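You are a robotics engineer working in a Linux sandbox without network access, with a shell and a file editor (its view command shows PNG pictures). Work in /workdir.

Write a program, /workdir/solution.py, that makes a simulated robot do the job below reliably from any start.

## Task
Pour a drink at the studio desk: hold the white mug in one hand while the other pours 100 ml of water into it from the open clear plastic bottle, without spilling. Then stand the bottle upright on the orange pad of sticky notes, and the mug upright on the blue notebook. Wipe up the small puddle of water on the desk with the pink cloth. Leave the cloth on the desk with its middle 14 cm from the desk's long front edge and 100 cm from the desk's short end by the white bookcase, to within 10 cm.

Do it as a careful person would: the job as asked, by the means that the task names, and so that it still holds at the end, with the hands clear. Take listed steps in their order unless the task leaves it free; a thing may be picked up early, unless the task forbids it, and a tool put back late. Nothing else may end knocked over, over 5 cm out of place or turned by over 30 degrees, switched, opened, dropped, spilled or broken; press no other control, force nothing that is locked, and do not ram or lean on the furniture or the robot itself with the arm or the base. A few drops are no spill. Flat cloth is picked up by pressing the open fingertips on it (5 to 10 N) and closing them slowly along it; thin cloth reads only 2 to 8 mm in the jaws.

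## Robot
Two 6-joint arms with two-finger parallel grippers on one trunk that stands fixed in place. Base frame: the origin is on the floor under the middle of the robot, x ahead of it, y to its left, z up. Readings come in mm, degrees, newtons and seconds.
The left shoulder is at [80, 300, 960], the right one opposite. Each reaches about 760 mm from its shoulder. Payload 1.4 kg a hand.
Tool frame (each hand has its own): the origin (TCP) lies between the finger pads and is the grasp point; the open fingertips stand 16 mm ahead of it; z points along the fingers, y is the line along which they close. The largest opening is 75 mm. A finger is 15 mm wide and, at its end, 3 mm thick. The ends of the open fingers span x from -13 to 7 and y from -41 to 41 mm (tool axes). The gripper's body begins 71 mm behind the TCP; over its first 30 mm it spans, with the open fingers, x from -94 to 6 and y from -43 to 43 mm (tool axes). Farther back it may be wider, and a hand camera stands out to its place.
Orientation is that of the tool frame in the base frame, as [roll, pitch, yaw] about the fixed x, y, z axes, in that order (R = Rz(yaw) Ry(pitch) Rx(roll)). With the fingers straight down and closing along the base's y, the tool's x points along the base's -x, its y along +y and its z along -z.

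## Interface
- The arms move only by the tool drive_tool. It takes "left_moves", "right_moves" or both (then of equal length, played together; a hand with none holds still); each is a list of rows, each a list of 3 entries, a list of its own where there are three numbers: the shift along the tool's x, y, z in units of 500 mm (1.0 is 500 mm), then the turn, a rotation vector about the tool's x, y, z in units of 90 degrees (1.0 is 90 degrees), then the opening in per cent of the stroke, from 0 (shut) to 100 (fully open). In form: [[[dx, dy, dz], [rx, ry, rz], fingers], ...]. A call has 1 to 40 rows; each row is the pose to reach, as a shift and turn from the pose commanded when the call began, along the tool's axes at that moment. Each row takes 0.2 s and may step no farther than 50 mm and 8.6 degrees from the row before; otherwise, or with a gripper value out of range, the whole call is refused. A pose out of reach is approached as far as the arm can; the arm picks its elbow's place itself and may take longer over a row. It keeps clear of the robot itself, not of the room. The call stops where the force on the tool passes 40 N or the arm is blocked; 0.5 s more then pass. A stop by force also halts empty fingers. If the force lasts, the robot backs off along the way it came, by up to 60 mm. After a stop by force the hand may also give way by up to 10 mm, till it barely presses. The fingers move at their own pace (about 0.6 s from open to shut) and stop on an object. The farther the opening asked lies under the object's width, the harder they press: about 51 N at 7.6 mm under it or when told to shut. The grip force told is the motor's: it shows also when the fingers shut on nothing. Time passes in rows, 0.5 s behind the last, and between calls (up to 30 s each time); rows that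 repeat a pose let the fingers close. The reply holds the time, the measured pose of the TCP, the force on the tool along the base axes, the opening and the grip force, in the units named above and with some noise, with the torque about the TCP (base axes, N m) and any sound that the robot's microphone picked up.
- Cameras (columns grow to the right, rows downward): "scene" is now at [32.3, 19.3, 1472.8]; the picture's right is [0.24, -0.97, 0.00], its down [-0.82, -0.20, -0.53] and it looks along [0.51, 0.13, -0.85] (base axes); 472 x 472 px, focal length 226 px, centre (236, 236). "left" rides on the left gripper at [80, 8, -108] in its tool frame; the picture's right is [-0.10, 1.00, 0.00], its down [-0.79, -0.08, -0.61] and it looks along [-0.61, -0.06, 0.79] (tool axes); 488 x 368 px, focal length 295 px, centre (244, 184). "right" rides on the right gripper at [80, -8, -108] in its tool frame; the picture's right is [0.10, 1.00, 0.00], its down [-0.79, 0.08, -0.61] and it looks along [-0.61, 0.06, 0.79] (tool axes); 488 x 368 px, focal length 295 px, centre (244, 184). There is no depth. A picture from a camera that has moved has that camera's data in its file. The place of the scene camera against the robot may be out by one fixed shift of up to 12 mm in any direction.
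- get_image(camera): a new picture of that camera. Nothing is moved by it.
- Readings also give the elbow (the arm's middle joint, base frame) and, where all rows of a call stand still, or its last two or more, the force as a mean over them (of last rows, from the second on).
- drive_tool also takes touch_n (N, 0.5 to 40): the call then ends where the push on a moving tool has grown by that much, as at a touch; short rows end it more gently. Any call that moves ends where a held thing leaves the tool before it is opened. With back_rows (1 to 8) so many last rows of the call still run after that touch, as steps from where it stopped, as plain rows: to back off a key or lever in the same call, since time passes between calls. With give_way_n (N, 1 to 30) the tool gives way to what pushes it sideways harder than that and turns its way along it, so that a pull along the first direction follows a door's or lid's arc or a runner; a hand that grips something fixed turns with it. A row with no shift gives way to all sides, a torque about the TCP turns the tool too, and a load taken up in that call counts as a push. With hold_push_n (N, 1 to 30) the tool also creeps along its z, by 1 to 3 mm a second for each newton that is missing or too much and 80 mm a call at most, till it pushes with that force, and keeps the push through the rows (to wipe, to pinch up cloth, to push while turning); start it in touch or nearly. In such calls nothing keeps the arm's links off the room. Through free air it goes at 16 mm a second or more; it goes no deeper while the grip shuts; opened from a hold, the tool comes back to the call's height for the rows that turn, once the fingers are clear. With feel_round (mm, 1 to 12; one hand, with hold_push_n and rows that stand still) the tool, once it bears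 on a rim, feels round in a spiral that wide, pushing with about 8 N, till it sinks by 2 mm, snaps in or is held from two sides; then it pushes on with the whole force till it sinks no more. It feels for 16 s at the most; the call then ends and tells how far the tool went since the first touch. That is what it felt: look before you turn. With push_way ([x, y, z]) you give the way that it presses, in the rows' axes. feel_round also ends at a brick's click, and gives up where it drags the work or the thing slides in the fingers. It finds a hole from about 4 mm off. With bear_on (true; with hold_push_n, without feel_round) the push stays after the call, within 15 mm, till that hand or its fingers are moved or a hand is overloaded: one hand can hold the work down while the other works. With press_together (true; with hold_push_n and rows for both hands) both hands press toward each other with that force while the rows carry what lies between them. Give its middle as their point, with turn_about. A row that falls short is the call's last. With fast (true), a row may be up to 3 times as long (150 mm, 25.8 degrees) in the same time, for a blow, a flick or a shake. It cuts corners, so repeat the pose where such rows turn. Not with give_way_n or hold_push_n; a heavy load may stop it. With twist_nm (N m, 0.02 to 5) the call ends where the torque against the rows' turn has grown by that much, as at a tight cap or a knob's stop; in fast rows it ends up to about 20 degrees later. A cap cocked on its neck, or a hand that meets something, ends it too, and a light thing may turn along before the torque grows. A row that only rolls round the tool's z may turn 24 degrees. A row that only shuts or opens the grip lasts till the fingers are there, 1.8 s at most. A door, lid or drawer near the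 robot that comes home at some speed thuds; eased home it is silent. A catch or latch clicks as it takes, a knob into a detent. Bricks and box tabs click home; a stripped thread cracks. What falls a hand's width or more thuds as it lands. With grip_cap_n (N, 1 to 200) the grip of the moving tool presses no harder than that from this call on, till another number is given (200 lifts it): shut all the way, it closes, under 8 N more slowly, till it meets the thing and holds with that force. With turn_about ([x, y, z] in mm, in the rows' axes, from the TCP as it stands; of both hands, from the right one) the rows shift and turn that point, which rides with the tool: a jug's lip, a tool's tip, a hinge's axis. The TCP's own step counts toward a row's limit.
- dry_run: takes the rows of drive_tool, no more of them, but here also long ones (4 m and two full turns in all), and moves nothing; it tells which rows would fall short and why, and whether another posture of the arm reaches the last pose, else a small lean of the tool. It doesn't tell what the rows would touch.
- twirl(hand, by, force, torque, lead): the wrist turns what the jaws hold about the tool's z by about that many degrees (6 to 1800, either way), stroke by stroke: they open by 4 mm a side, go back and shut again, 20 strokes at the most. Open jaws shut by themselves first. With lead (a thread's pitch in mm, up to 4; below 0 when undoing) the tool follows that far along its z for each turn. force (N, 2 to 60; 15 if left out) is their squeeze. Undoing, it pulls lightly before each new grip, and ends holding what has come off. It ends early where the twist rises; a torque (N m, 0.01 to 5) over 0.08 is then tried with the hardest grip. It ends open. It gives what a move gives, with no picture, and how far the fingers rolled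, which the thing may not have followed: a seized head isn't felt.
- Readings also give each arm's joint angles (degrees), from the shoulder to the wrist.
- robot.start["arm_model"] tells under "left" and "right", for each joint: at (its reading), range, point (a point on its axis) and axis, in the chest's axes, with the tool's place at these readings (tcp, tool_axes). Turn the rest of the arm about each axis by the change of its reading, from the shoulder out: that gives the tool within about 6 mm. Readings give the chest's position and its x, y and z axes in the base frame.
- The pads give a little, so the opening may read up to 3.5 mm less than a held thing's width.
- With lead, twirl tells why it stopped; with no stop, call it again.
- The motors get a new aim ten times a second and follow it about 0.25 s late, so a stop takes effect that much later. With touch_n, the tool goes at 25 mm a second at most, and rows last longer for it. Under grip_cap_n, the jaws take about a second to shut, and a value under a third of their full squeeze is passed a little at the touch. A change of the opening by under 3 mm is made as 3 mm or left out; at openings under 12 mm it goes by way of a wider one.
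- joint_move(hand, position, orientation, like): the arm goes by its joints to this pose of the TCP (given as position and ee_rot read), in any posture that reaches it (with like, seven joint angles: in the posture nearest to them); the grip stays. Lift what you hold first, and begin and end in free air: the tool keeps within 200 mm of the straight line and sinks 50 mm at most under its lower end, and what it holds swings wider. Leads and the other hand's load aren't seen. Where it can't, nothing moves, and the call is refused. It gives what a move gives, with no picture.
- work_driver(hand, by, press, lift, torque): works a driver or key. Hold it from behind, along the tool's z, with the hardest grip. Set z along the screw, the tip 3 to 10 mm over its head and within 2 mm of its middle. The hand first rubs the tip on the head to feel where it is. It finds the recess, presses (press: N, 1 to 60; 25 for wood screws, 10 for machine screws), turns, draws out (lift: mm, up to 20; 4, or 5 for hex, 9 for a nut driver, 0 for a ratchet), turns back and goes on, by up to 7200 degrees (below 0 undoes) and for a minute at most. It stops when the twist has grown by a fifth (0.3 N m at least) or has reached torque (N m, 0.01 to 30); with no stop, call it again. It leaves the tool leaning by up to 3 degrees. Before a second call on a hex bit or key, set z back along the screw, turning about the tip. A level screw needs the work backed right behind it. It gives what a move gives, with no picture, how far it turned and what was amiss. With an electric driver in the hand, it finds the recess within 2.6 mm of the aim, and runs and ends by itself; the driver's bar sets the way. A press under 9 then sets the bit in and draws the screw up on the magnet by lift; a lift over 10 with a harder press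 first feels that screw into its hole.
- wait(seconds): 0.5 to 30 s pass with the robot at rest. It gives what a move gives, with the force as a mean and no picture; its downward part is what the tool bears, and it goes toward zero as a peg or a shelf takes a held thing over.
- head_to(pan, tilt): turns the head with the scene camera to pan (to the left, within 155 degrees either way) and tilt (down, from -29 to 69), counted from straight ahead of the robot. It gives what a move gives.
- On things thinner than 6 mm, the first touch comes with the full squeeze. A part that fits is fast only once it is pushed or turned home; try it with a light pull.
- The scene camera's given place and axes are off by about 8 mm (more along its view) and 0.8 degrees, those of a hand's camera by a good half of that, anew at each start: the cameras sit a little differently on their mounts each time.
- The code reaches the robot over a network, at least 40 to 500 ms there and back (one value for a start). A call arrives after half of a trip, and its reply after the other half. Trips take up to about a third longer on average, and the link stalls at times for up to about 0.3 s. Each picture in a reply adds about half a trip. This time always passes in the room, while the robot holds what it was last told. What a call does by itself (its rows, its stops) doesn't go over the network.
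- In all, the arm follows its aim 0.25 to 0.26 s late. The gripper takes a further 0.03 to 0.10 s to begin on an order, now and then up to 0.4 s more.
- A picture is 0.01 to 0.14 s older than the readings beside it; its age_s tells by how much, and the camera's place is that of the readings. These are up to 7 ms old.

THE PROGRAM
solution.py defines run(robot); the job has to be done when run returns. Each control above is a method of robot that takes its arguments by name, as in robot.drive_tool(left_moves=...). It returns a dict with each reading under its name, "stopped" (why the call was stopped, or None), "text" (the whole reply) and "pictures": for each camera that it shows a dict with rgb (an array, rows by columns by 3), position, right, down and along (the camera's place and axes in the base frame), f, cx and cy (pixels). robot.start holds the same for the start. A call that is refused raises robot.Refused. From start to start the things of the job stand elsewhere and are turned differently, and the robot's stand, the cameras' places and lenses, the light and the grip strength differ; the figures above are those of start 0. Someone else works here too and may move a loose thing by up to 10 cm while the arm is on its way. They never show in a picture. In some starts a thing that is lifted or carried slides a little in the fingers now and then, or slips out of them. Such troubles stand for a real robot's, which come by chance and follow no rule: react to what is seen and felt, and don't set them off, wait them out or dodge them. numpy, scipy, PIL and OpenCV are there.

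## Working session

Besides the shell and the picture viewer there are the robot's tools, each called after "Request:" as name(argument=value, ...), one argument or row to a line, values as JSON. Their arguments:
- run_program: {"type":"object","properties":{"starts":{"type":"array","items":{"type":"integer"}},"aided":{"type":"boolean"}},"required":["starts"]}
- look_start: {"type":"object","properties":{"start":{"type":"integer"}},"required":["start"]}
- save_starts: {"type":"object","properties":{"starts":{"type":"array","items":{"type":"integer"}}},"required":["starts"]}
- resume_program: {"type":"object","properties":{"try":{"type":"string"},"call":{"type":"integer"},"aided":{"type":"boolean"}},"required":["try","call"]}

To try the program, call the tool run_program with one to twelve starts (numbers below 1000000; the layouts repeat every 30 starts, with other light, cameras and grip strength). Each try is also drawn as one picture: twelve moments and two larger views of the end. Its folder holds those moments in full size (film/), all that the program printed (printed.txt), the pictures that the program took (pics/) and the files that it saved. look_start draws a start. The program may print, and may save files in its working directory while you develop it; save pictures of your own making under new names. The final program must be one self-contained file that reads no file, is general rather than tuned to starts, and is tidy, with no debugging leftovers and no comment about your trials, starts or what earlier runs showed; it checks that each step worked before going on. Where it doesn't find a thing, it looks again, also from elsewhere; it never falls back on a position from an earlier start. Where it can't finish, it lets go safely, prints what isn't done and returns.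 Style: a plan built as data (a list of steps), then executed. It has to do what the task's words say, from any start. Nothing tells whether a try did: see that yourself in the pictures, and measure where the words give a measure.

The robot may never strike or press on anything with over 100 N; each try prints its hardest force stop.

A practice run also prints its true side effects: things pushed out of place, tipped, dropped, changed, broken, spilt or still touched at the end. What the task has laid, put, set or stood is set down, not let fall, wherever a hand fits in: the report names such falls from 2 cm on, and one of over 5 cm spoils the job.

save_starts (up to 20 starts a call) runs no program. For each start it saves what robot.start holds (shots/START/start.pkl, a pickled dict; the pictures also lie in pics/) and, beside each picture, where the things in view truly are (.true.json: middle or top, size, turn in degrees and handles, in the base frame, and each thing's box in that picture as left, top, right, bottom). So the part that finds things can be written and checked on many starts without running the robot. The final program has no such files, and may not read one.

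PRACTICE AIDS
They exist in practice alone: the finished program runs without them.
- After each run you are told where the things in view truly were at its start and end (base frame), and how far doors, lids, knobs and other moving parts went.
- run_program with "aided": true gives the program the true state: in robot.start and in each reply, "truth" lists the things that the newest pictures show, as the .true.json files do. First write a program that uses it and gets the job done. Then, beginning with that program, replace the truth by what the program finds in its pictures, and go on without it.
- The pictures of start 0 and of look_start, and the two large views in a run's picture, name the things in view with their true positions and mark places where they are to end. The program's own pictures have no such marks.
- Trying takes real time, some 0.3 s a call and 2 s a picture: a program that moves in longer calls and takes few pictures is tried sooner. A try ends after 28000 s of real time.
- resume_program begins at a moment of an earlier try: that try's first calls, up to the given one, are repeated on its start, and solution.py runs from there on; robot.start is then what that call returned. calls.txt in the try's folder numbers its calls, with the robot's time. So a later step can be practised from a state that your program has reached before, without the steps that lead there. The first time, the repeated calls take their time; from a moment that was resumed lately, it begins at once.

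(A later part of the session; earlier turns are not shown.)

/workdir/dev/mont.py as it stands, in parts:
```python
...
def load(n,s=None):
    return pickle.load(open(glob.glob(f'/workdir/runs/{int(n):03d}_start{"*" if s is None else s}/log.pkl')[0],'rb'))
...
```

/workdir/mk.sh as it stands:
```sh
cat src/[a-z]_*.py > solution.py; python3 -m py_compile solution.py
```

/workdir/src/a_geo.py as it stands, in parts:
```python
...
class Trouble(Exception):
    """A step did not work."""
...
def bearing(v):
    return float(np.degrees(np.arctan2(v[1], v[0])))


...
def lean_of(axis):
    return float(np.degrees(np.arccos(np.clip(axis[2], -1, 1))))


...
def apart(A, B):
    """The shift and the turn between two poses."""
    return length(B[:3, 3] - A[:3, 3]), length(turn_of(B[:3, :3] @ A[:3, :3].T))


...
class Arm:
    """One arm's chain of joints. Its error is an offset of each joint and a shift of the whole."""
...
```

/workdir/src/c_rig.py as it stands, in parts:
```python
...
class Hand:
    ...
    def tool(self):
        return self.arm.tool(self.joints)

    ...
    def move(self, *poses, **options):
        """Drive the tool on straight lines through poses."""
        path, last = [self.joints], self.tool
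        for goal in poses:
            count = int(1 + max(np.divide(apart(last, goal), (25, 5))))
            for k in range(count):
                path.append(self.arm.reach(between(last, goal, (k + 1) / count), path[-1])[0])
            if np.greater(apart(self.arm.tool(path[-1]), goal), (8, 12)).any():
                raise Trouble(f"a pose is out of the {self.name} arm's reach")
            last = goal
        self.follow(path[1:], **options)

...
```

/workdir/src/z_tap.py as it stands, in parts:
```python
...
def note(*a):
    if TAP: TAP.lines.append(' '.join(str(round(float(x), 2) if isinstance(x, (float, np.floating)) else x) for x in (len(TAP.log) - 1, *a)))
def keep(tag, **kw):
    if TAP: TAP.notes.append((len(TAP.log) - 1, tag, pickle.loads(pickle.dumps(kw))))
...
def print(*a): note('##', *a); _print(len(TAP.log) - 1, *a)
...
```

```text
truly, at the start (base frame, mm): mug middle [407.0, 9.0, 797.0], turned -121.0 degrees; water bottle middle [569.0, -188.0, 856.0], turned -115.0 degrees; sticky notes middle [721.0, -182.0, 755.0], turned 40.0 degrees; blue notebook middle [263.0, 140.0, 758.0], turned 43.0 degrees; pink microfibre cloth middle [481.0, 558.0, 756.0], its own corners [[393.0, 487.0, 752.0], [403.0, 483.0, 754.0], [404.0, 483.0, 757.0], [399.0, 498.0, 763.0]], 28% lying open; desk side leaf top [750.0, -269.0, 750.0], turned -45.0 degrees; ratchet screwdriver middle [259.0, 363.0, 768.0], turned -123.0 degrees; notebook cover middle [263.0, 140.0, 767.0], turned to -0.0 degrees (shut 0.0, open 178.0); bit case lid middle [255.0, 445.0, 763.0], turned to -0.0 degrees (shut 0.0, open 150.0); bit case middle [255.0, 445.0, 756.0], turned -72.0 degrees; third encoder knob middle [225.0, 591.0, 870.0], turned to -0.0 degrees (shut -140.0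, open 140.0); knob controller middle [199.0, 583.0, 832.0], turned -46.0 degrees; controller stand middle [207.0, 586.0, 820.0], turned -45.0 degrees; fourteenth encoder knob middle [159.0, 562.0, 828.0], turned to -0.0 degrees (shut -140.0, open 140.0); second encoder knob middle [208.0, 609.0, 870.0], turned to -0.0 degrees (shut -140.0, open 140.0); ninth encoder knob middle [158.0, 596.0, 842.0], turned to -0.0 degrees (shut -140.0, open 140.0)
truly, at the end (base frame, mm): mug middle [251.0, 136.0, 815.0], turned -127.0 degrees; water bottle middle [716.0, -181.0, 866.0], turned -118.0 degrees; sticky notes middle [721.0, -182.0, 755.0], turned 40.0 degrees; blue notebook middle [263.0, 140.0, 758.0], turned 43.0 degrees; pink microfibre cloth middle [452.0, 25.0, 767.0], its own corners [[436.0, 121.0, 751.0], [423.0, 118.0, 756.0], [421.0, 120.0, 759.0], [437.0, 122.0, 770.0]], 18% lying open; desk side leaf top [750.0, -269.0, 750.0], turned -45.0 degrees; controller plug middle [273.0, 561.0, 856.0], turned 44.0 degrees; bit case lid middle [255.0, 445.0, 763.0], turned to -0.0 degrees (shut 0.0, open 150.0); bit case middle [255.0, 445.0, 756.0], turned -72.0 degrees; knob controller middle [199.0, 583.0, 832.0], turned -46.0 degrees; ratchet screwdriver middle [259.0, 363.0, 768.0], turned -123.0 degrees; spare lead plug middle [399.0, 542.0, 753.0], turned 61.0 degrees; controller stand middle [207.0, 586.0, 820.0], turned -45.0 degrees; controller cord middle [421.0, 645.0, 778.0]; notebook cover middle [263.0, 140.0, 767.0], turned to -0.0 degrees (shut 0.0, open 178.0)
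truly, parts that move: notebook cover turns from 0 (shut) to 178 (open) degrees: -0 at the start, -0 to -0 on the way, -0 at the end; bit case lid turns from 0 (shut) to 150 (open) degrees: -0 at the start, -0 to -0 on the way, -0 at the end; third encoder knob turns from -140 (shut) to 140 (open) degrees: -0 at the start, -0 to -0 on the way, -0 at the end; fourteenth encoder knob turns from -140 (shut) to 140 (open) degrees: -0 at the start, -0 to -0 on the way, -0 at the end; second encoder knob turns from -140 (shut) to 140 (open) degrees: -0 at the start, -0 to -0 on the way, -0 at the end; ninth encoder knob turns from -140 (shut) to 140 (open) degrees: -0 at the start, -0 to -0 on the way, -0 at the end; first encoder knob turns from -140 (shut) to 140 (open) degrees: -0 at the start, -0 to -0 on the way, -0 at the end; fifth encoder knob turns from -140 (shut) to 140 (open) degrees: -0 at the start, -0 to -0 on the way, -0 at the end
Done; the mug holds about 100 ml.

start 75: the program ran to its end; ended at 363 s after 206 calls; force stops 0; side effects: none; picture: runs/021_start75/film.png
truly, at the start (base frame, mm): mug middle [459.0, 120.0, 797.0], turned -17.0 degrees; water bottle middle [631.0, 37.0, 856.0], turned 67.0 degrees; sticky notes middle [591.0, -86.0, 755.0], turned -153.0 degrees; blue notebook middle [355.0, 291.0, 758.0], turned -39.0 degrees; pink microfibre cloth middle [516.0, 664.0, 756.0], its own corners [[428.0, 594.0, 752.0], [438.0, 590.0, 754.0], [440.0, 589.0, 757.0], [434.0, 604.0, 763.0]], 28% lying open; desk side leaf top [785.0, -163.0, 750.0], turned -45.0 degrees; notebook cover middle [356.0, 291.0, 767.0], turned to -0.0 degrees (shut 0.0, open 178.0); ratchet screwdriver middle [295.0, 469.0, 768.0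], turned -123.0 degrees; battery charger middle [771.0, 163.0, 765.0], turned -45.0 degrees; knob controller middle [234.0, 689.0, 832.0], turned -46.0 degrees; controller stand middle [242.0, 692.0, 820.0], turned -45.0 degrees
truly, at the end (base frame, mm): mug middle [354.0, 273.0, 815.0], turned -102.0 degrees; water bottle middle [595.0, -85.0, 866.0], turned 58.0 degrees; sticky notes middle [591.0, -86.0, 755.0], turned -153.0 degrees; blue notebook middle [355.0, 291.0, 758.0], turned -40.0 degrees; pink microfibre cloth middle [482.0, 120.0, 766.0], its own corners [[390.0, 157.0, 751.0], [398.0, 142.0, 752.0], [393.0, 130.0, 758.0], [400.0, 138.0, 767.0]], 20% lying open; desk side leaf top [785.0, -163.0, 750.0], turned -45.0 degrees; ratchet screwdriver middle [295.0, 469.0, 768.0], turned -123.0 degrees; bit case lid middle [290.0, 551.0, 763.0], turned to -0.0 degrees (shut 0.0, open 150.0); notebook cover middle [356.0, 291.0, 767.0], turned to -0.0 degrees (shut 0.0, open 178.0); bit case middle [290.0, 552.0, 756.0], turned -72.0 degrees
truly, parts that move: notebook cover turns from 0 (shut) to 178 (open) degrees: -0 at the start, -0 to -0 on the way, -0 at the end; bit case lid turns from 0 (shut) to 150 (open) degrees: -0 at the start, -0 to -0 on the way, -0 at the end; send button slides from 0 (shut) to 2 (open) mm: -0 at the start, -0 to -0 on the way, -0 at the end; charger switch slides from 0 (shut) to 10 (open) mm: 0 at the start, 0 to 0 on the way, 0 at the end; fourteenth encoder knob turns from -140 (shut) to 140 (open) degrees: -0 at the start, -0 to -0 on the way, -0 at the end; tenth encoder knob turns from -140 (shut) to 140 (open) degrees: -0 at the start, -0 to -0 on the way, -0 at the end; sixth encoder knob turns from -140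 (shut) to 140 (open) degrees: -0 at the start, -0 to -0 on the way, -0 at the end; thirteenth encoder knob turns from -140 (shut) to 140 (open) degrees: -0 at the start, -0 to -0 on the way, -0 at the end
Done; the mug holds about 99 ml.

start 76: the program ran to its end; ended at 412 s after 245 calls; force stops 0; side effects: none; picture: runs/021_start76/film.png
truly, at the start (base frame, mm): mug middle [550.0, 56.0, 797.0], turned -75.0 degrees; water bottle middle [598.0, -140.0, 856.0], turned -128.0 degrees; sticky notes middle [770.0, -245.0, 755.0], turned 36.0 degrees; blue notebook middle [340.0, 147.0, 758.0], turned -138.0 degrees; pink microfibre cloth middle [481.0, 558.0, 756.0], its own corners [[393.0, 487.0, 752.0], [403.0, 483.0, 754.0], [404.0, 483.0, 757.0], [399.0, 498.0, 763.0]], 28% lying open; desk side leaf top [750.0, -269.0, 750.0], turned -45.0 degrees; notebook cover middle [340.0, 146.0, 767.0], turned to -0.0 degrees (shut 0.0, open 178.0); ratchet screwdriver middle [259.0, 363.0, 768.0], turned -123.0 degrees; bit case lid middle [255.0, 445.0, 763.0], turned to -0.0 degrees (shut 0.0, open 150.0); knob controller middle [199.0, 583.0, 832.0], turned -46.0 degrees; lid middle [693.0, -42.0, 756.0], turned -45.0 degrees; marker pen middle [792.0, 226.0, 759.0], turned 43.0 degrees; battery charger middle [735.0, 57.0, 765.0], turned -45.0 degrees; charger switch middle [723.0, 13.0, 775.0], slid to 0.0 (shut 0.0, open 10.0)
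truly, at the end (base frame, mm): mug middle [333.0, 127.0, 815.0], turned -112.0 degrees; water bottle middle [768.0, -242.0, 866.0], turned -140.0 degrees; sticky notes middle [770.0, -245.0, 755.0], turned 36.0 degrees; blue notebook middle [340.0, 147.0, 758.0], turned -138.0 degrees; pink microfibre cloth middle [496.0, -5.0, 767.0], its own corners [[406.0, -56.0, 752.0], [409.0, -56.0, 755.0], [408.0, -56.0, 758.0], [408.0, -40.0, 767.0]], 19% lying open; desk side leaf top [750.0, -269.0, 750.0], turned -45.0 degrees; controller plug middle [273.0, 561.0, 856.0], turned 44.0 degrees; bit case lid middle [255.0, 445.0, 763.0], turned to -0.0 degrees (shut 0.0, open 150.0); bit case middle [255.0, 445.0, 756.0], turned -72.0 degrees; knob controller middle [199.0, 583.0, 832.0], turned -46.0 degrees; ratchet screwdriver middle [259.0, 363.0, 768.0], turned -123.0 degrees; controller stand middle [207.0, 586.0, 820.0], turned -45.0 degrees; controller cord middle [421.0, 645.0, 778.0]; notebook cover middle [340.0, 146.0, 767.0], turned to -0.0 degrees (shut 0.0, open 178.0)
truly, parts that move: notebook cover turns from 0 (shut) to 178 (open) degrees: -0 at the start, -0 to -0 on the way, -0 at the end; bit case lid turns from 0 (shut) to 150 (open) degrees: -0 at the start, -0 to -0 on the way, -0 at the end; charger switch slides from 0 (shut) to 10 (open) mm: 0 at the start, 0 to 0 on the way, 0 at the end; delete key slides from 0 (shut) to 1 (open) mm: -0 at the start, -0 to -0 on the way, -0 at the end; enter key slides from 0 (shut) to 1 (open) mm: -0 at the start, -0 to -0 on the way, -0 at the end; second shift key slides from 0 (shut) to 1 (open) mm: -0 at the start, -0 to -0 on the way, -0 at the end; equals key slides from 0 (shut) to 1 (open) mm: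 -0 at the start, -0 to -0 on the way, -0 at the end; down key slides from 0 (shut) to 1 (open) mm: -0 at the start, -0 to -0 on the way, -0 at the end
pour 100 ml into the mug: the mug is no longer where it was
Done; the mug holds about 101 ml.

start 77: the program ran to its end; ended at 322 s after 222 calls; force stops 0; side effects: none; picture: runs/021_start77/film.png
truly, at the start (base frame, mm): mug middle [446.0, 55.0, 797.0], turned -176.0 degrees; water bottle middle [603.0, 6.0, 856.0], turned -121.0 degrees; sticky notes middle [677.0, -201.0, 755.0], turned -172.0 degrees; blue notebook middle [310.0, 203.0, 758.0], turned -62.0 degrees; pink microfibre cloth middle [481.0, 629.0, 756.0], its own corners [[393.0, 558.0, 752.0], [403.0, 554.0, 754.0], [404.0, 554.0, 757.0], [399.0, 569.0, 763.0]], 28% lying open; desk side leaf top [750.0, -198.0, 750.0], turned -45.0 degrees; notebook cover middle [310.0, 203.0, 767.0], turned to -0.0 degrees (shut 0.0, open 178.0); ratchet screwdriver middle [259.0, 434.0, 768.0], turned -123.0 degrees; bit case lid middle [255.0, 516.0, 763.0], turned to -0.0 degrees (shut 0.0, open 150.0); battery charger middle [735.0, 127.0, 765.0], turned -45.0 degrees; knob controller middle [199.0, 654.0, 832.0], turned -46.0 degrees; marker pen middle [792.0, 297.0, 759.0], turned 43.0 degrees; controller stand middle [207.0, 656.0, 820.0], turned -45.0 degrees; lid middle [693.0, 28.0, 756.0], turned -45.0 degrees
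truly, at the end (base frame, mm): mug middle [288.0, 207.0, 815.0], turned -167.0 degrees; water bottle middle [681.0, -196.0, 866.0], turned -141.0 degrees; sticky notes middle [677.0, -201.0, 755.0], turned -172.0 degrees; blue notebook middle [310.0, 203.0, 758.0], turned -62.0 degrees; pink microfibre cloth middle [472.0, 79.0, 765.0], its own corners [[370.0, 68.0, 751.0], [377.0, 73.0, 755.0], [377.0, 66.0, 756.0], [381.0, 89.0, 764.0]], 19% lying open; desk side leaf top [750.0, -198.0, 750.0], turned -45.0 degrees; ratchet screwdriver middle [259.0, 434.0, 768.0], turned -123.0 degrees; controller plug middle [273.0, 632.0, 856.0], turned 44.0 degrees; bit case lid middle [255.0, 516.0, 763.0], turned to -0.0 degrees (shut 0.0, open 150.0); bit case middle [255.0, 516.0, 756.0], turned -72.0 degrees; knob controller middle [199.0, 654.0, 832.0], turned -46.0 degrees; spare lead plug middle [399.0, 613.0, 753.0], turned 61.0 degrees; notebook cover middle [310.0, 203.0, 767.0], turned to -0.0 degrees (shut 0.0, open 178.0); controller stand middle [207.0, 656.0, 820.0], turned -45.0 degrees; controller cord middle [421.0, 715.0, 778.0]
truly, parts that move: notebook cover turns from 0 (shut) to 178 (open) degrees: -0 at the start, -0 to -0 on the way, -0 at the end; bit case lid turns from 0 (shut) to 150 (open) degrees: -0 at the start, -0 to -0 on the way, -0 at the end; charger switch slides from 0 (shut) to 10 (open) mm: 0 at the start, 0 to 0 on the way, 0 at the end; tape record key slides from 0 (shut) to 4 (open) mm: -0 at the start, -0 to -0 on the way, -0 at the end; tape play key slides from 0 (shut) to 4 (open) mm: -0 at the start, -0 to -0 on the way, -0 at the end; sixteenth encoder knob turns from -140 (shut) to 140 (open) degrees: -0 at the start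, -0 to -0 on the way, -0 at the end; twelfth encoder knob turns from -140 (shut) to 140 (open) degrees: -0 at the start, -0 to -0 on the way, -0 at the end; eighth encoder knob turns from -140 (shut) to 140 (open) degrees: -0 at the start, -0 to -0 on the way, -0 at the end
Done; the mug holds about 97 ml.

start 79: the program ran to its end; ended at 402 s after 229 calls; force stops 0; side effects: none; picture: runs/021_start79/film.png
truly, at the start (base frame, mm): mug middle [430.0, -58.0, 797.0], turned -31.0 degrees; water bottle middle [673.0, -129.0, 856.0], turned 159.0 degrees; sticky notes middle [593.0, -253.0, 755.0], turned -122.0 degrees; blue notebook middle [353.0, 176.0, 758.0], turned -172.0 degrees; pink microfibre cloth middle [481.0, 558.0, 756.0], its own corners [[393.0, 487.0, 752.0], [403.0, 483.0, 754.0], [404.0, 483.0, 757.0], [399.0, 498.0, 763.0]], 28% lying open; desk side leaf top [750.0, -269.0, 750.0], turned -45.0 degrees; notebook cover middle [353.0, 176.0, 767.0], turned to -0.0 degrees (shut 0.0, open 178.0); ratchet screwdriver middle [259.0, 363.0, 768.0], turned -123.0 degrees; bit case lid middle [255.0, 445.0, 763.0], turned to -0.0 degrees (shut 0.0, open 150.0); bit case middle [255.0, 445.0, 756.0], turned -72.0 degrees; knob controller middle [199.0, 583.0, 832.0], turned -46.0 degrees; controller stand middle [207.0, 586.0, 820.0], turned -45.0 degrees; lid middle [693.0, -42.0, 756.0], turned -45.0 degrees; marker pen middle [792.0, 226.0, 759.0], turned 43.0 degrees; battery charger middle [735.0, 57.0, 765.0], turned -45.0 degrees
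truly, at the end (base frame, mm): mug middle [349.0, 170.0, 815.0], turned -112.0 degrees; water bottle middle [599.0, -256.0, 866.0], turned 147.0 degrees; sticky notes middle [593.0, -253.0, 755.0], turned -122.0 degrees; blue notebook middle [353.0, 176.0, 758.0], turned -172.0 degrees; pink microfibre cloth middle [492.0, -8.0, 769.0], its own corners [[391.0, -11.0, 755.0], [394.0, -23.0, 757.0], [393.0, -29.0, 759.0], [395.0, -13.0, 778.0]], 17% lying open; desk side leaf top [750.0, -269.0, 750.0], turned -45.0 degrees; controller plug middle [273.0, 561.0, 856.0], turned 44.0 degrees; fourth encoder knob middle [243.0, 573.0, 870.0], turned to -0.0 degrees (shut -140.0, open 140.0); eighth encoder knob middle [226.0, 557.0, 856.0], turned to -0.0 degrees (shut -140.0, open 140.0); twelfth encoder knob middle [210.0, 542.0, 842.0], turned to -0.0 degrees (shut -140.0, open 140.0); bit case lid middle [255.0, 445.0, 763.0], turned to -0.0 degrees (shut 0.0, open 150.0); bit case middle [255.0, 445.0, 756.0], turned -72.0 degrees; knob controller middle [199.0, 583.0, 832.0], turned -46.0 degrees; ratchet screwdriver middle [259.0, 363.0, 768.0], turned -123.0 degrees; controller stand middle [207.0, 586.0, 820.0], turned -45.0 degrees; controller cord middle [421.0, 645.0, 778.0]
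truly, parts that move: notebook cover turns from 0 (shut) to 178 (open) degrees: -0 at the start, -0 to -0 on the way, -0 at the end; bit case lid turns from 0 (shut) to 150 (open) degrees: -0 at the start, -0 to -0 on the way, -0 at the end; backslash key slides from 0 (shut) to 1 (open) mm: -0 at the start, -0 to -0 on the way, -0 at the end; delete key slides from 0 (shut) to 1 (open) mm: -0 at the start, -0 to -0 on the way, -0 at the end; enter key slides from 0 (shut) to 1 (open) mm: -0 at the start, -0 to -0 on the way, -0 at the end; fourth encoder knob turns from -140 (shut) to 140 (open) degrees: -0 at the start, -0 to -0 on the way, -0 at the end; eighth encoder knob turns from -140 (shut) to 140 (open) degrees: -0 at the start, -0 to -0 on the way, -0 at the end; twelfth encoder knob turns from -140 (shut) to 140 (open) degrees: -0 at the start, -0 to -0 on the way, -0 at the end
Done; the mug holds about 101 ml.

start 84: the program ran to its end; ended at 418 s after 233 calls; force stops 0; side effects: none; picture: runs/021_start84/film.png
truly, at the start (base frame, mm): mug middle [558.0, 120.0, 797.0], turned 60.0 degrees; water bottle middle [551.0, -50.0, 856.0], turned 9.0 degrees; sticky notes middle [614.0, -163.0, 755.0], turned -176.0 degrees; blue notebook middle [347.0, 232.0, 758.0], turned 80.0 degrees; pink microfibre cloth middle [481.0, 629.0, 756.0], its own corners [[393.0, 558.0, 752.0], [403.0, 554.0, 754.0], [404.0, 554.0, 757.0], [399.0, 569.0, 763.0]], 28% lying open; desk side leaf top [750.0, -198.0, 750.0], turned -45.0 degrees; notebook cover middle [347.0, 233.0, 767.0], turned to -0.0 degrees (shut 0.0, open 178.0); ratchet screwdriver middle [259.0, 434.0, 768.0], turned -123.0 degrees; battery charger middle [735.0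, 127.0, 765.0], turned -45.0 degrees; knob controller middle [199.0, 654.0, 832.0], turned -46.0 degrees; marker pen middle [792.0, 297.0, 759.0], turned 43.0 degrees; controller stand middle [207.0, 656.0, 820.0], turned -45.0 degrees; lid middle [693.0, 28.0, 756.0], turned -45.0 degrees
truly, at the end (base frame, mm): mug middle [354.0, 249.0, 815.0], turned 76.0 degrees; water bottle middle [613.0, -164.0, 866.0], turned -1.0 degrees; sticky notes middle [614.0, -163.0, 755.0], turned -176.0 degrees; blue notebook middle [347.0, 232.0, 758.0], turned 80.0 degrees; pink microfibre cloth middle [478.0, 74.0, 765.0], its own corners [[383.0, 29.0, 758.0], [397.0, 22.0, 756.0], [391.0, 24.0, 763.0], [389.0, 46.0, 778.0]], 19% lying open; desk side leaf top [750.0, -198.0, 750.0], turned -45.0 degrees; ratchet screwdriver middle [259.0, 434.0, 768.0], turned -123.0 degrees; bit case lid middle [255.0, 516.0, 763.0], turned to -0.0 degrees (shut 0.0, open 150.0); bit case middle [255.0, 516.0, 756.0], turned -72.0 degrees; notebook cover middle [347.0, 233.0, 767.0], turned to -0.0 degrees (shut 0.0, open 178.0); knob controller middle [199.0, 654.0, 832.0], turned -46.0 degrees; controller cord middle [421.0, 715.0, 778.0]
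truly, parts that move: notebook cover turns from 0 (shut) to 178 (open) degrees: -0 at the start, -0 to -0 on the way, -0 at the end; bit case lid turns from 0 (shut) to 150 (open) degrees: -0 at the start, -0 to -0 on the way, -0 at the end; charger switch slides from 0 (shut) to 10 (open) mm: 0 at the start, 0 to 0 on the way, 0 at the end; tape record key slides from 0 (shut) to 4 (open) mm: -0 at the start, -0 to -0 on the way, -0 at the end; tape play key slides from 0 (shut) to 4 (open) mm: -0 at the start, -0 to -0 on the way, -0 at the end; sixteenth encoder knob turns from -140 (shut) to 140 (open) degrees: -0 at the start, -0 to -0 on the way, -0 at the end; twelfth encoder knob turns from -140 (shut) to 140 (open) degrees: -0 at the start, -0 to -0 on the way, -0 at the end; tape rewind key slides from 0 (shut) to 4 (open) mm: -0 at the start, -0 to -0 on the way, -0 at the end
Done; the mug holds about 104 ml.

start 87: the program ran to its end; ended at 375 s after 247 calls; force stops 0; side effects: none; picture: runs/021_start87/film.png
truly, at the start (base frame, mm): mug middle [507.0, 51.0, 797.0], turned -180.0 degrees; water bottle middle [605.0, -89.0, 856.0], turned 120.0 degrees; sticky notes middle [721.0, -126.0, 755.0], turned 91.0 degrees; blue notebook middle [387.0, 230.0, 758.0], turned 42.0 degrees; pink microfibre cloth middle [516.0, 594.0, 756.0], its own corners [[428.0, 523.0, 752.0], [438.0, 519.0, 754.0], [440.0, 519.0, 757.0], [434.0, 533.0, 763.0]], 28% lying open; desk side leaf top [785.0, -233.0, 750.0], turned -45.0 degrees; notebook cover middle [387.0, 231.0, 767.0], turned to -0.0 degrees (shut 0.0, open 178.0); ratchet screwdriver middle [295.0, 398.0, 768.0], turned -123.0 degrees; bit case lid middle [290.0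, 481.0, 763.0], turned to -0.0 degrees (shut 0.0, open 150.0); knob controller middle [234.0, 618.0, 832.0], turned -46.0 degrees; battery charger middle [771.0, 92.0, 765.0], turned -45.0 degrees; marker pen middle [827.0, 262.0, 759.0], turned 43.0 degrees
truly, at the end (base frame, mm): mug middle [364.0, 228.0, 815.0], turned -173.0 degrees; water bottle middle [716.0, -134.0, 866.0], turned 118.0 degrees; sticky notes middle [721.0, -126.0, 755.0], turned 91.0 degrees; blue notebook middle [387.0, 230.0, 758.0], turned 42.0 degrees; pink microfibre cloth middle [487.0, 46.0, 767.0], its own corners [[391.0, 62.0, 751.0], [395.0, 44.0, 756.0], [396.0, 41.0, 759.0], [404.0, 61.0, 772.0]], 19% lying open; desk side leaf top [785.0, -233.0, 750.0], turned -45.0 degrees; controller plug middle [308.0, 596.0, 856.0], turned 44.0 degrees; twelfth encoder knob middle [245.0, 577.0, 842.0], turned to -0.0 degrees (shut -140.0, open 140.0); bit case lid middle [290.0, 481.0, 763.0], turned to -0.0 degrees (shut 0.0, open 150.0); ratchet screwdriver middle [295.0, 398.0, 768.0], turned -123.0 degrees; bit case middle [290.0, 481.0, 756.0], turned -72.0 degrees; knob controller middle [234.0, 618.0, 832.0], turned -46.0 degrees; controller stand middle [242.0, 621.0, 820.0], turned -45.0 degrees; notebook cover middle [387.0, 231.0, 767.0], turned to -0.0 degrees (shut 0.0, open 178.0); controller cord middle [457.0, 680.0, 778.0]
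truly, parts that move: notebook cover turns from 0 (shut) to 178 (open) degrees: -0 at the start, -0 to -0 on the way, -0 at the end; bit case lid turns from 0 (shut) to 150 (open) degrees: -0 at the start, -0 to -0 on the way, -0 at the end; delete key slides from 0 (shut) to 1 (open) mm: -0 at the start, -0 to -0 on the way, -0 at the end; enter key slides from 0 (shut) to 1 (open) mm: -0 at the start, -0 to -0 on the way, -0 at the end; second shift key slides from 0 (shut) to 1 (open) mm: -0 at the start, -0 to -0 on the way, -0 at the end; charger switch slides from 0 (shut) to 10 (open) mm: 0 at the start, 0 to 0 on the way, 0 at the end; fourth encoder knob turns from -140 (shut) to 140 (open) degrees: -0 at the start, -0 to -0 on the way, -0 at the end; eighth encoder knob turns from -140 (shut) to 140 (open) degrees: -0 at the start, -0 to -0 on the way, -0 at the end
pour 100 ml into the mug: the left arm stopped: stopped in row 9 (left hand): the held thing left the tool; the commanded pose is now the measured one
pour 100 ml into the mug: the left arm stopped: stopped in row 12 (left hand): the held thing left the tool; the commanded pose is now the measured one
Done; the mug holds about 98 ml.

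start 88: the program ran to its end; ended at 338 s after 216 calls; force stops 0; side effects: none; picture: runs/021_start88/film.png
truly, at the start (base frame, mm): mug middle [490.0, 37.0, 797.0], turned 11.0 degrees; water bottle middle [574.0, -161.0, 856.0], turned 172.0 degrees; sticky notes middle [677.0, -246.0, 755.0], turned -118.0 degrees; blue notebook middle [335.0, 187.0, 758.0], turned -80.0 degrees; pink microfibre cloth middle [481.0, 558.0, 756.0], its own corners [[393.0, 487.0, 752.0], [403.0, 483.0, 754.0], [404.0, 483.0, 757.0], [399.0, 498.0, 763.0]], 28% lying open; desk side leaf top [750.0, -269.0, 750.0], turned -45.0 degrees; notebook cover middle [335.0, 187.0, 767.0], turned to -0.0 degrees (shut 0.0, open 178.0); ratchet screwdriver middle [259.0, 363.0, 768.0], turned -123.0 degrees; bit case lid middle [255.0, 445.0, 763.0], turned to -0.0 degrees (shut 0.0, open 150.0); bit case middle [255.0, 445.0, 756.0], turned -72.0 degrees; eleventh encoder knob middle [193.0, 560.0, 842.0], turned to -0.0 degrees (shut -140.0, open 140.0); fifteenth encoder knob middle [177.0, 544.0, 828.0], turned to -0.0 degrees (shut -140.0, open 140.0); seventh encoder knob middle [209.0, 575.0, 856.0], turned to -0.0 degrees (shut -140.0, open 140.0); third encoder knob middle [225.0, 591.0, 870.0], turned to -0.0 degrees (shut -140.0, open 140.0); knob controller middle [199.0, 583.0, 832.0], turned -46.0 degrees; tenth encoder knob middle [175.0, 578.0, 842.0], turned to -0.0 degrees (shut -140.0, open 140.0)
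truly, at the end (base frame, mm): mug middle [338.0, 172.0, 815.0], turned -86.0 degrees; water bottle middle [675.0, -244.0, 866.0], turned 162.0 degrees; sticky notes middle [677.0, -246.0, 755.0], turned -118.0 degrees; blue notebook middle [335.0, 187.0, 758.0], turned -80.0 degrees; pink microfibre cloth middle [465.0, 19.0, 768.0], its own corners [[363.0, 7.0, 751.0], [372.0, -6.0, 752.0], [372.0, -7.0, 755.0], [374.0, 14.0, 764.0]], 17% lying open; desk side leaf top [750.0, -269.0, 750.0], turned -45.0 degrees; controller plug middle [273.0, 561.0, 856.0], turned 44.0 degrees; bit case lid middle [255.0, 445.0, 763.0], turned to -0.0 degrees (shut 0.0, open 150.0); bit case middle [255.0, 445.0, 756.0], turned -72.0 degrees; knob controller middle [199.0, 583.0, 832.0], turned -46.0 degrees; ratchet screwdriver middle [259.0, 363.0, 768.0], turned -123.0 degrees; spare lead plug middle [399.0, 542.0, 753.0], turned 61.0 degrees; controller stand middle [207.0, 586.0, 820.0], turned -45.0 degrees; controller cord middle [421.0, 645.0, 778.0]; notebook cover middle [335.0, 187.0, 767.0], turned to -0.0 degrees (shut 0.0, open 178.0)
truly, parts that move: notebook cover turns from 0 (shut) to 178 (open) degrees: -0 at the start, -0 to -0 on the way, -0 at the end; bit case lid turns from 0 (shut) to 150 (open) degrees: -0 at the start, -0 to -0 on the way, -0 at the end; eleventh encoder knob turns from -140 (shut) to 140 (open) degrees: -0 at the start, -0 to -0 on the way, -0 at the end; fifteenth encoder knob turns from -140 (shut) to 140 (open) degrees: -0 at the start, -0 to -0 on the way, -0 at the end; seventh encoder knob turns from -140 (shut) to 140 (open) degrees: -0 at the start, -0 to -0 on the way, -0 at the end; third encoder knob turns from -140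 (shut) to 140 (open) degrees: -0 at the start, -0 to -0 on the way, -0 at the end; tenth encoder knob turns from -140 (shut) to 140 (open) degrees: -0 at the start, -0 to -0 on the way, -0 at the end; second encoder knob turns from -140 (shut) to 140 (open) degrees: -0 at the start, -0 to -0 on the way, -0 at the end
Done; the mug holds about 98 ml.

start 89: the program ran to its end; ended at 371 s after 221 calls; force stops 0; side effects: none; picture: runs/021_start89/film.png
truly, at the start (base frame, mm): mug middle [517.0, 69.0, 797.0], turned 3.0 degrees; water bottle middle [581.0, -98.0, 856.0], turned 133.0 degrees; sticky notes middle [705.0, -121.0, 755.0], turned -11.0 degrees; blue notebook middle [312.0, 219.0, 758.0], turned -116.0 degrees; pink microfibre cloth middle [481.0, 629.0, 756.0], its own corners [[393.0, 558.0, 752.0], [403.0, 554.0, 754.0], [404.0, 554.0, 757.0], [399.0, 569.0, 763.0]], 28% lying open; desk side leaf top [750.0, -198.0, 750.0], turned -45.0 degrees; notebook cover middle [312.0, 218.0, 767.0], turned to -0.0 degrees (shut 0.0, open 178.0); ratchet screwdriver middle [259.0, 434.0, 768.0], turned -123.0 degrees; knob controller middle [199.0, 654.0, 832.0], turned -46.0 degrees; battery charger middle [735.0, 127.0, 765.0], turned -45.0 degrees; controller stand middle [207.0, 656.0, 820.0], turned -45.0 degrees; marker pen middle [792.0, 297.0, 759.0], turned 43.0 degrees; lid middle [693.0, 28.0, 756.0], turned -45.0 degrees
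truly, at the end (base frame, mm): mug middle [312.0, 212.0, 815.0], turned -98.0 degrees; water bottle middle [700.0, -122.0, 866.0], turned 122.0 degrees; sticky notes middle [705.0, -121.0, 755.0], turned -11.0 degrees; blue notebook middle [312.0, 219.0, 758.0], turned -116.0 degrees; pink microfibre cloth middle [486.0, 73.0, 766.0], its own corners [[383.0, 71.0, 751.0], [392.0, 61.0, 754.0], [394.0, 54.0, 755.0], [398.0, 75.0, 765.0]], 19% lying open; desk side leaf top [750.0, -198.0, 750.0], turned -45.0 degrees; ratchet screwdriver middle [259.0, 434.0, 768.0], turned -123.0 degrees; bit case lid middle [255.0, 516.0, 763.0], turned to -0.0 degrees (shut 0.0, open 150.0); bit case middle [255.0, 516.0, 756.0], turned -72.0 degrees; notebook cover middle [312.0, 218.0, 767.0], turned to -0.0 degrees (shut 0.0, open 178.0); spare lead plug middle [399.0, 613.0, 753.0], turned 61.0 degrees; controller cord middle [421.0, 715.0, 778.0]
truly, parts that move: notebook cover turns from 0 (shut) to 178 (open) degrees: -0 at the start, -0 to -0 on the way, -0 at the end; bit case lid turns from 0 (shut) to 150 (open) degrees: -0 at the start, -0 to -0 on the way, -0 at the end; charger switch slides from 0 (shut) to 10 (open) mm: 0 at the start, 0 to 0 on the way, 0 at the end; tape record key slides from 0 (shut) to 4 (open) mm: -0 at the start, -0 to -0 on the way, -0 at the end; tape play key slides from 0 (shut) to 4 (open) mm: -0 at the start, -0 to -0 on the way, -0 at the end; cassette lid turns from 0 (shut) to 100 (open) degrees: -0 at the start, -0 to -0 on the way, -0 at the end; fourth encoder knob turns from -140 (shut) to 140 (open) degrees: -0 at the start, -0 to -0 on the way, -0 at the end; eighth encoder knob turns from -140 (shut) to 140 (open) degrees: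 -0 at the start, -0 to -0 on the way, -0 at the end
look over the desk: the pad was not found
Done; the mug holds about 95 ml.
```

```bash
cd /workdir; tail -22 runs/021_start61/calls.txt | tr '\n' ';'; echo; tail -22 runs/021_start72/calls.txt | tr '\n' ';'; ls runs/021_start61/pics | tail -12; python3 - <<'E'
import cv2,glob,numpy as np
rows=[]
for s in (61,72):
    f=sorted(glob.glob(f'/workdir/runs/021_start{s}/pics/*left.png'))[-6:]
    rows.append(np.hstack([cv2.resize(cv2.imread(x),None,fx=.55,fy=.55) for x in f]))
cv2.imwrite('/workdir/v/m.png',(255*(np.vstack(rows)/255.)**0.7).astype(np.uint8))
E
```

```text
196 282.2 s drive_tool;197 284.8 s drive_tool;198 286.9 s drive_tool;199 289.3 s drive_tool;200 291.2 s drive_tool;201 293.8 s drive_tool;202 295.9 s drive_tool;203 298.3 s drive_tool;204 300.8 s drive_tool;205 303.2 s drive_tool;206 305.8 s drive_tool;207 308.0 s drive_tool;208 310.3 s drive_tool;209 312.7 s drive_tool;210 315.4 s drive_tool;211 317.8 s drive_tool;212 323.5 s drive_tool;213 324.7 s drive_tool;214 327.6 s drive_tool;215 331.3 s drive_tool;216 334.3 s drive_tool;217 335.1 s drive_tool;
209 297.8 s drive_tool;210 300.2 s drive_tool;211 302.8 s drive_tool;212 305.3 s drive_tool;213 307.4 s drive_tool;214 310.1 s drive_tool;215 312.4 s drive_tool;216 315.1 s drive_tool;217 317.0 s drive_tool;218 319.7 s drive_tool;219 321.8 s drive_tool;220 324.5 s drive_tool;221 326.6 s drive_tool;222 329.5 s drive_tool;223 331.4 s drive_tool;224 334.1 s drive_tool;225 339.4 s drive_tool;226 340.4 s drive_tool;227 342.8 s drive_tool;228 345.9 s drive_tool;229 349.1 s drive_tool;230 352.2 s drive_tool;209_left.json
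209_left.png
211_left.json
211_left.png
213_left.json
213_left.png
215_left.json
215_left.png
218_left.json
218_left.png
220_left.json
220_left.png
```

View /workdir/v/m.png

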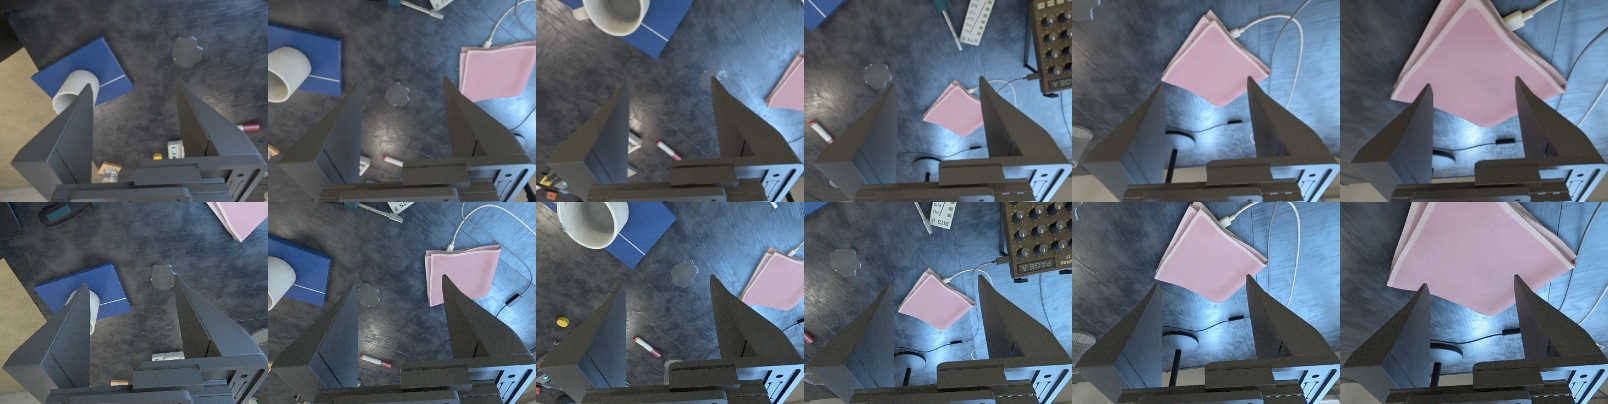

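```bash
cd /workdir && python3 - <<'E'
p='src/c_rig.py'; s=open(p).read()
s=s.replace('''                raise Trouble(f"a pose is out of the {self.name} arm's reach")
''','''                keep("unreached", goal=goal, path=path, error=self.arm.error, poses=poses)
                note("UNREACHED", goal[:3, 3], apart(self.arm.tool(path[-1]), goal), path[-1], self.arm.error)
                raise Trouble(f"a pose is out of the {self.name} arm's reach")
''')
open(p,'w').write(s)
E
sh mk.sh
```

```text
(no output)
```

Request:
run_program(
  starts=[61,72],
  aided=true,
)

```text
start 61: the program ran to its end; ended at 375 s after 232 calls; force stops 0; side effects: none; picture: runs/022_start61/film.png
truly, at the start (base frame, mm): mug middle [532.0, 83.0, 797.0], turned 24.0 degrees; water bottle middle [683.0, -14.0, 856.0], turned 33.0 degrees; sticky notes middle [622.0, -123.0, 755.0], turned -169.0 degrees; blue notebook middle [358.0, 215.0, 758.0], turned -28.0 degrees; pink microfibre cloth middle [516.0, 664.0, 756.0], its own corners [[428.0, 594.0, 752.0], [438.0, 590.0, 754.0], [440.0, 589.0, 757.0], [434.0, 604.0, 763.0]], 28% lying open; desk side leaf top [785.0, -163.0, 750.0], turned -45.0 degrees; notebook cover middle [358.0, 215.0, 767.0], turned to -0.0 degrees (shut 0.0, open 178.0); ratchet screwdriver middle [295.0, 469.0, 768.0], turned -123.0 degrees; battery charger middle [771.0, 163.0, 765.0], turned -45.0 degrees; knob controller middle [234.0, 689.0, 832.0], turned -46.0 degrees; lid middle [728.0, 64.0, 756.0], turned -45.0 degrees; controller stand middle [242.0, 692.0, 820.0], turned -45.0 degrees
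truly, at the end (base frame, mm): mug middle [363.0, 205.0, 815.0], turned -74.0 degrees; water bottle middle [626.0, -121.0, 866.0], turned 29.0 degrees; sticky notes middle [622.0, -123.0, 755.0], turned -169.0 degrees; blue notebook middle [358.0, 215.0, 758.0], turned -28.0 degrees; pink microfibre cloth middle [559.0, 667.0, 763.0], its own corners [[475.0, 609.0, 751.0], [469.0, 620.0, 752.0], [468.0, 620.0, 755.0], [465.0, 640.0, 757.0]], 22% lying open; desk side leaf top [785.0, -163.0, 750.0], turned -45.0 degrees; ratchet screwdriver middle [295.0, 469.0, 768.0], turned -123.0 degrees; bit case lid middle [290.0, 551.0, 763.0], turned to -0.0 degrees (shut 0.0, open 150.0); bit case middle [290.0, 552.0, 756.0], turned -72.0 degrees; notebook cover middle [358.0, 215.0, 767.0], turned to -0.0 degrees (shut 0.0, open 178.0); spare lead plug middle [435.0, 649.0, 754.0], turned 61.0 degrees; controller cord middle [457.0, 751.0, 778.0]
truly, parts that move: notebook cover turns from 0 (shut) to 178 (open) degrees: -0 at the start, -0 to -0 on the way, -0 at the end; bit case lid turns from 0 (shut) to 150 (open) degrees: -0 at the start, -0 to -0 on the way, -0 at the end; charger switch slides from 0 (shut) to 10 (open) mm: 0 at the start, 0 to 0 on the way, 0 at the end; tape record key slides from 0 (shut) to 4 (open) mm: -0 at the start, -0 to -0 on the way, -0 at the end; tape play key slides from 0 (shut) to 4 (open) mm: -0 at the start, -0 to -0 on the way, -0 at the end; cassette lid turns from 0 (shut) to 100 (open) degrees: -0 at the start, -0 to -0 on the way, -0 at the end; sixteenth encoder knob turns from -140 (shut) to 140 (open) degrees: -0 at the start, -0 to -0 on the way, -0 at the end; twelfth encoder knob turns from -140 (shut) to 140 (open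) degrees: -0 at the start, -0 to -0 on the way, -0 at the end
212 wipe up the puddle: a pose is out of the left arm's reach
214 wipe up the puddle: a pose is out of the left arm's reach
216 wipe up the puddle: a pose is out of the left arm's reach
218 wipe up the puddle: a pose is out of the left arm's reach
220 wipe up the puddle: a pose is out of the left arm's reach
222 wipe up the puddle: a pose is out of the left arm's reach
224 wipe up the puddle: a pose is out of the left arm's reach
226 wipe up the puddle: a pose is out of the left arm's reach
232 Not done: wipe up the puddle; leave the cloth in its place

start 72: the program ran to its end; ended at 372 s after 234 calls; force stops 0; side effects: none; picture: runs/022_start72/film.png
truly, at the start (base frame, mm): mug middle [528.0, 3.0, 797.0], turned -56.0 degrees; water bottle middle [624.0, -107.0, 856.0], turned -94.0 degrees; sticky notes middle [732.0, -187.0, 755.0], turned 31.0 degrees; blue notebook middle [387.0, 181.0, 758.0], turned -37.0 degrees; pink microfibre cloth middle [516.0, 594.0, 756.0], its own corners [[428.0, 523.0, 752.0], [438.0, 519.0, 754.0], [440.0, 519.0, 757.0], [434.0, 533.0, 763.0]], 28% lying open; desk side leaf top [785.0, -233.0, 750.0], turned -45.0 degrees; notebook cover middle [387.0, 181.0, 767.0], turned to -0.0 degrees (shut 0.0, open 178.0); ratchet screwdriver middle [295.0, 398.0, 768.0], turned -123.0 degrees; bit case lid middle [290.0, 481.0, 763.0], turned to -0.0 degrees (shut 0.0, open 150.0); bit case middle [290.0, 481.0, 756.0], turned -72.0 degrees; knob controller middle [234.0, 618.0, 832.0], turned -46.0 degrees; controller stand middle [242.0, 621.0, 820.0], turned -45.0 degrees; battery charger middle [771.0, 92.0, 765.0], turned -45.0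 degrees
truly, at the end (base frame, mm): mug middle [381.0, 165.0, 815.0], turned -114.0 degrees; water bottle middle [729.0, -190.0, 866.0], turned -99.0 degrees; sticky notes middle [732.0, -187.0, 755.0], turned 31.0 degrees; blue notebook middle [387.0, 181.0, 758.0], turned -37.0 degrees; pink microfibre cloth middle [512.0, 32.0, 765.0], its own corners [[427.0, 62.0, 751.0], [423.0, 32.0, 751.0], [421.0, 10.0, 751.0], [426.0, 31.0, 757.0]], 22% lying open; controller plug middle [308.0, 596.0, 856.0], turned 44.0 degrees; fourth encoder knob middle [278.0, 608.0, 870.0], turned to -0.0 degrees (shut -140.0, open 140.0); eighth encoder knob middle [262.0, 593.0, 856.0], turned to -0.0 degrees (shut -140.0, open 140.0); twelfth encoder knob middle [245.0, 577.0, 842.0], turned to -0.0 degrees (shut -140.0, open 140.0); sixteenth encoder knob middle [229.0, 562.0, 828.0], turned to -0.0 degrees (shut -140.0, open 140.0); bit case lid middle [290.0, 481.0, 763.0], turned to -0.0 degrees (shut 0.0, open 150.0); ratchet screwdriver middle [295.0, 398.0, 768.0], turned -123.0 degrees; bit case middle [290.0, 481.0, 756.0], turned -72.0 degrees; knob controller middle [234.0, 618.0, 832.0], turned -46.0 degrees; controller stand middle [242.0, 621.0, 820.0], turned -45.0 degrees; spare lead plug middle [435.0, 579.0, 753.0], turned 63.0 degrees
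truly, parts that move: notebook cover turns from 0 (shut) to 178 (open) degrees: -0 at the start, -0 to -0 on the way, -0 at the end; bit case lid turns from 0 (shut) to 150 (open) degrees: -0 at the start, -0 to -0 on the way, -0 at the end; backslash key slides from 0 (shut) to 1 (open) mm: -0 at the start, -0 to -0 on the way, -0 at the end; right key slides from 0 (shut) to 1 (open) mm: -0 at the start, -0 to -0 on the way, -0 at the end; delete key slides from 0 (shut) to 1 (open) mm: -0 at the start, -0 to -0 on the way, -0 at the end; fourth encoder knob turns from -140 (shut) to 140 (open) degrees: -0 at the start, -0 to -0 on the way, -0 at the end; eighth encoder knob turns from -140 (shut) to 140 (open) degrees: -0 at the start, -0 to -0 on the way, -0 at the end; twelfth encoder knob turns from -140 (shut) to 140 (open) degrees: -0 at the start, -0 to -0 on the way, -0 at the end
234 Done; the mug holds about 104 ml.
```

```bash
cd /workdir && grep -A12 PUDDLE runs/022_start61/notes.txt | cut -c1-220; grep LEARN runs/022_start61/notes.txt; grep -A12 PUDDLE runs/022_start72/notes.txt | cut -c1-200; python3 - <<'E'
exec(open('/workdir/dev/u.py').read())
L=pickle.load(open('runs/022_start61/log.pkl','rb')); N=pickle.load(open('runs/022_start61/notes.pkl','rb'))
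k=[kw for i,t,kw in N if t=='unreached'][0]
arm=Arm(L[0][2],'left'); arm.error=k['error']; print(arm.range.T)
print(k['goal'], len(k['path']), k['path'][0],k['path'][-1])
print([p[:3,3] for p in k['poses'][:3]], lean_of(-k['goal'][:3,2]), bearing(-k['goal'][:3,0]))
E
```

```text
200 PUDDLE [518.2 412.5 750. ] 0.54 0.25
202 cloth left 21824 [516.6 659.4 760. ]
204 cloth left 23472 [515.8 666.8 760. ]
206 cloth left 20688 [516.4 670.4 760. ]
209 pinch 6.8 [0.3 2.  3.5] [-3.2, -3.7, 6.0]
212 UNREACHED [548.8 418.7 773. ] (12.387861005641346, 1.4597044014508045) [-13.5  79.2  22.8  77.6  89.9   1.3] [ 0.1 -0.3  0.1 -0.9  0.1 -0.2 -3.2  1.7 -6.6]
212 ## wipe up the puddle: a pose is out of the left arm's reach
214 UNREACHED [548.8 418.7 773. ] (12.387861005640033, 1.4597044014510245) [-13.5  79.2  22.8  77.6  89.9   1.3] [ 0.1 -0.3  0.1 -0.9  0.1 -0.2 -3.2  1.7 -6.6]
214 ## wipe up the puddle: a pose is out of the left arm's reach
216 UNREACHED [548.8 418.7 773. ] (12.387861005643218, 1.459704401450577) [-13.5  79.2  22.8  77.6  89.9   1.3] [ 0.1 -0.3  0.1 -0.9  0.1 -0.2 -3.2  1.7 -6.6]
216 ## wipe up the puddle: a pose is out of the left arm's reach
218 UNREACHED [548.8 418.7 773. ] (12.387861005632473, 1.459704401452069) [-13.5  79.2  22.8  77.6  89.9   1.3] [ 0.1 -0.3  0.1 -0.9  0.1 -0.2 -3.2  1.7 -6.6]
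218 ## wipe up the puddle: a pose is out of the left arm's reach
11 LEARN right [-1.5  4.4  3.6] 0.46 [-1.  -0.  -0.2  0.5 -2.8  1.1 -0.2 -3.8 -3.9]
19 LEARN left [ 7.6 -1.2 -1. ] 0.45 [ 0.4  0.6 -0.1 -1.9  0.3  0.2 -9.1  1.9 -2.4]
205 PUDDLE [511.1 342.4 750. ] 0.46 0.26
207 PUDDLE [518.1 342.4 750. ] 0.52 0.3
209 cloth left 22592 [514.6 583.4 760. ]
211 cloth left 21920 [517.5 592.7 760. ]
213 cloth left 18160 [515.7 599.5 760. ]
216 !! drive_tool stopped in row 12 (left hand): the held thing left the tool; the commanded pose is now the measured one None
217 pinch 6.1 [1.6 3.1 2.7] [0.8, 1.7, 1.2]
222 wiped 5.3 [-2.7  2.1  7.3] [-6.8, -0.2, 4.8]
225 LEFT 0.15
233 cloth left 19296 [521.7  24.2 760. ]
233 LAID [ 16.5 -17.3  10. ] [505.2  41.5 750. ] [ 7.  -7.1  0. ]
234 ## Done; the mug holds about 104 ml.
[[-148.  -88.    2.  -88.    2. -118.]
 [ 173.  118.  175.   88.  178.  118.]]
[[ -1.   -0.3   0.  548.8]
 [ -0.3   1.    0.  418.7]
 [  0.    0.   -1.  773. ]
 [  0.    0.    0.    1. ]] 14 [-14.5  69.7  39.5  70.6  90.2   1.2] [-13.5  79.2  22.8  77.6  89.9   1.3]
[array([515.8, 418.7, 773. ]), array([518.4, 420.2, 773. ]), array([518.8, 423.9, 773. ])] 0.0 14.584420607641912
```

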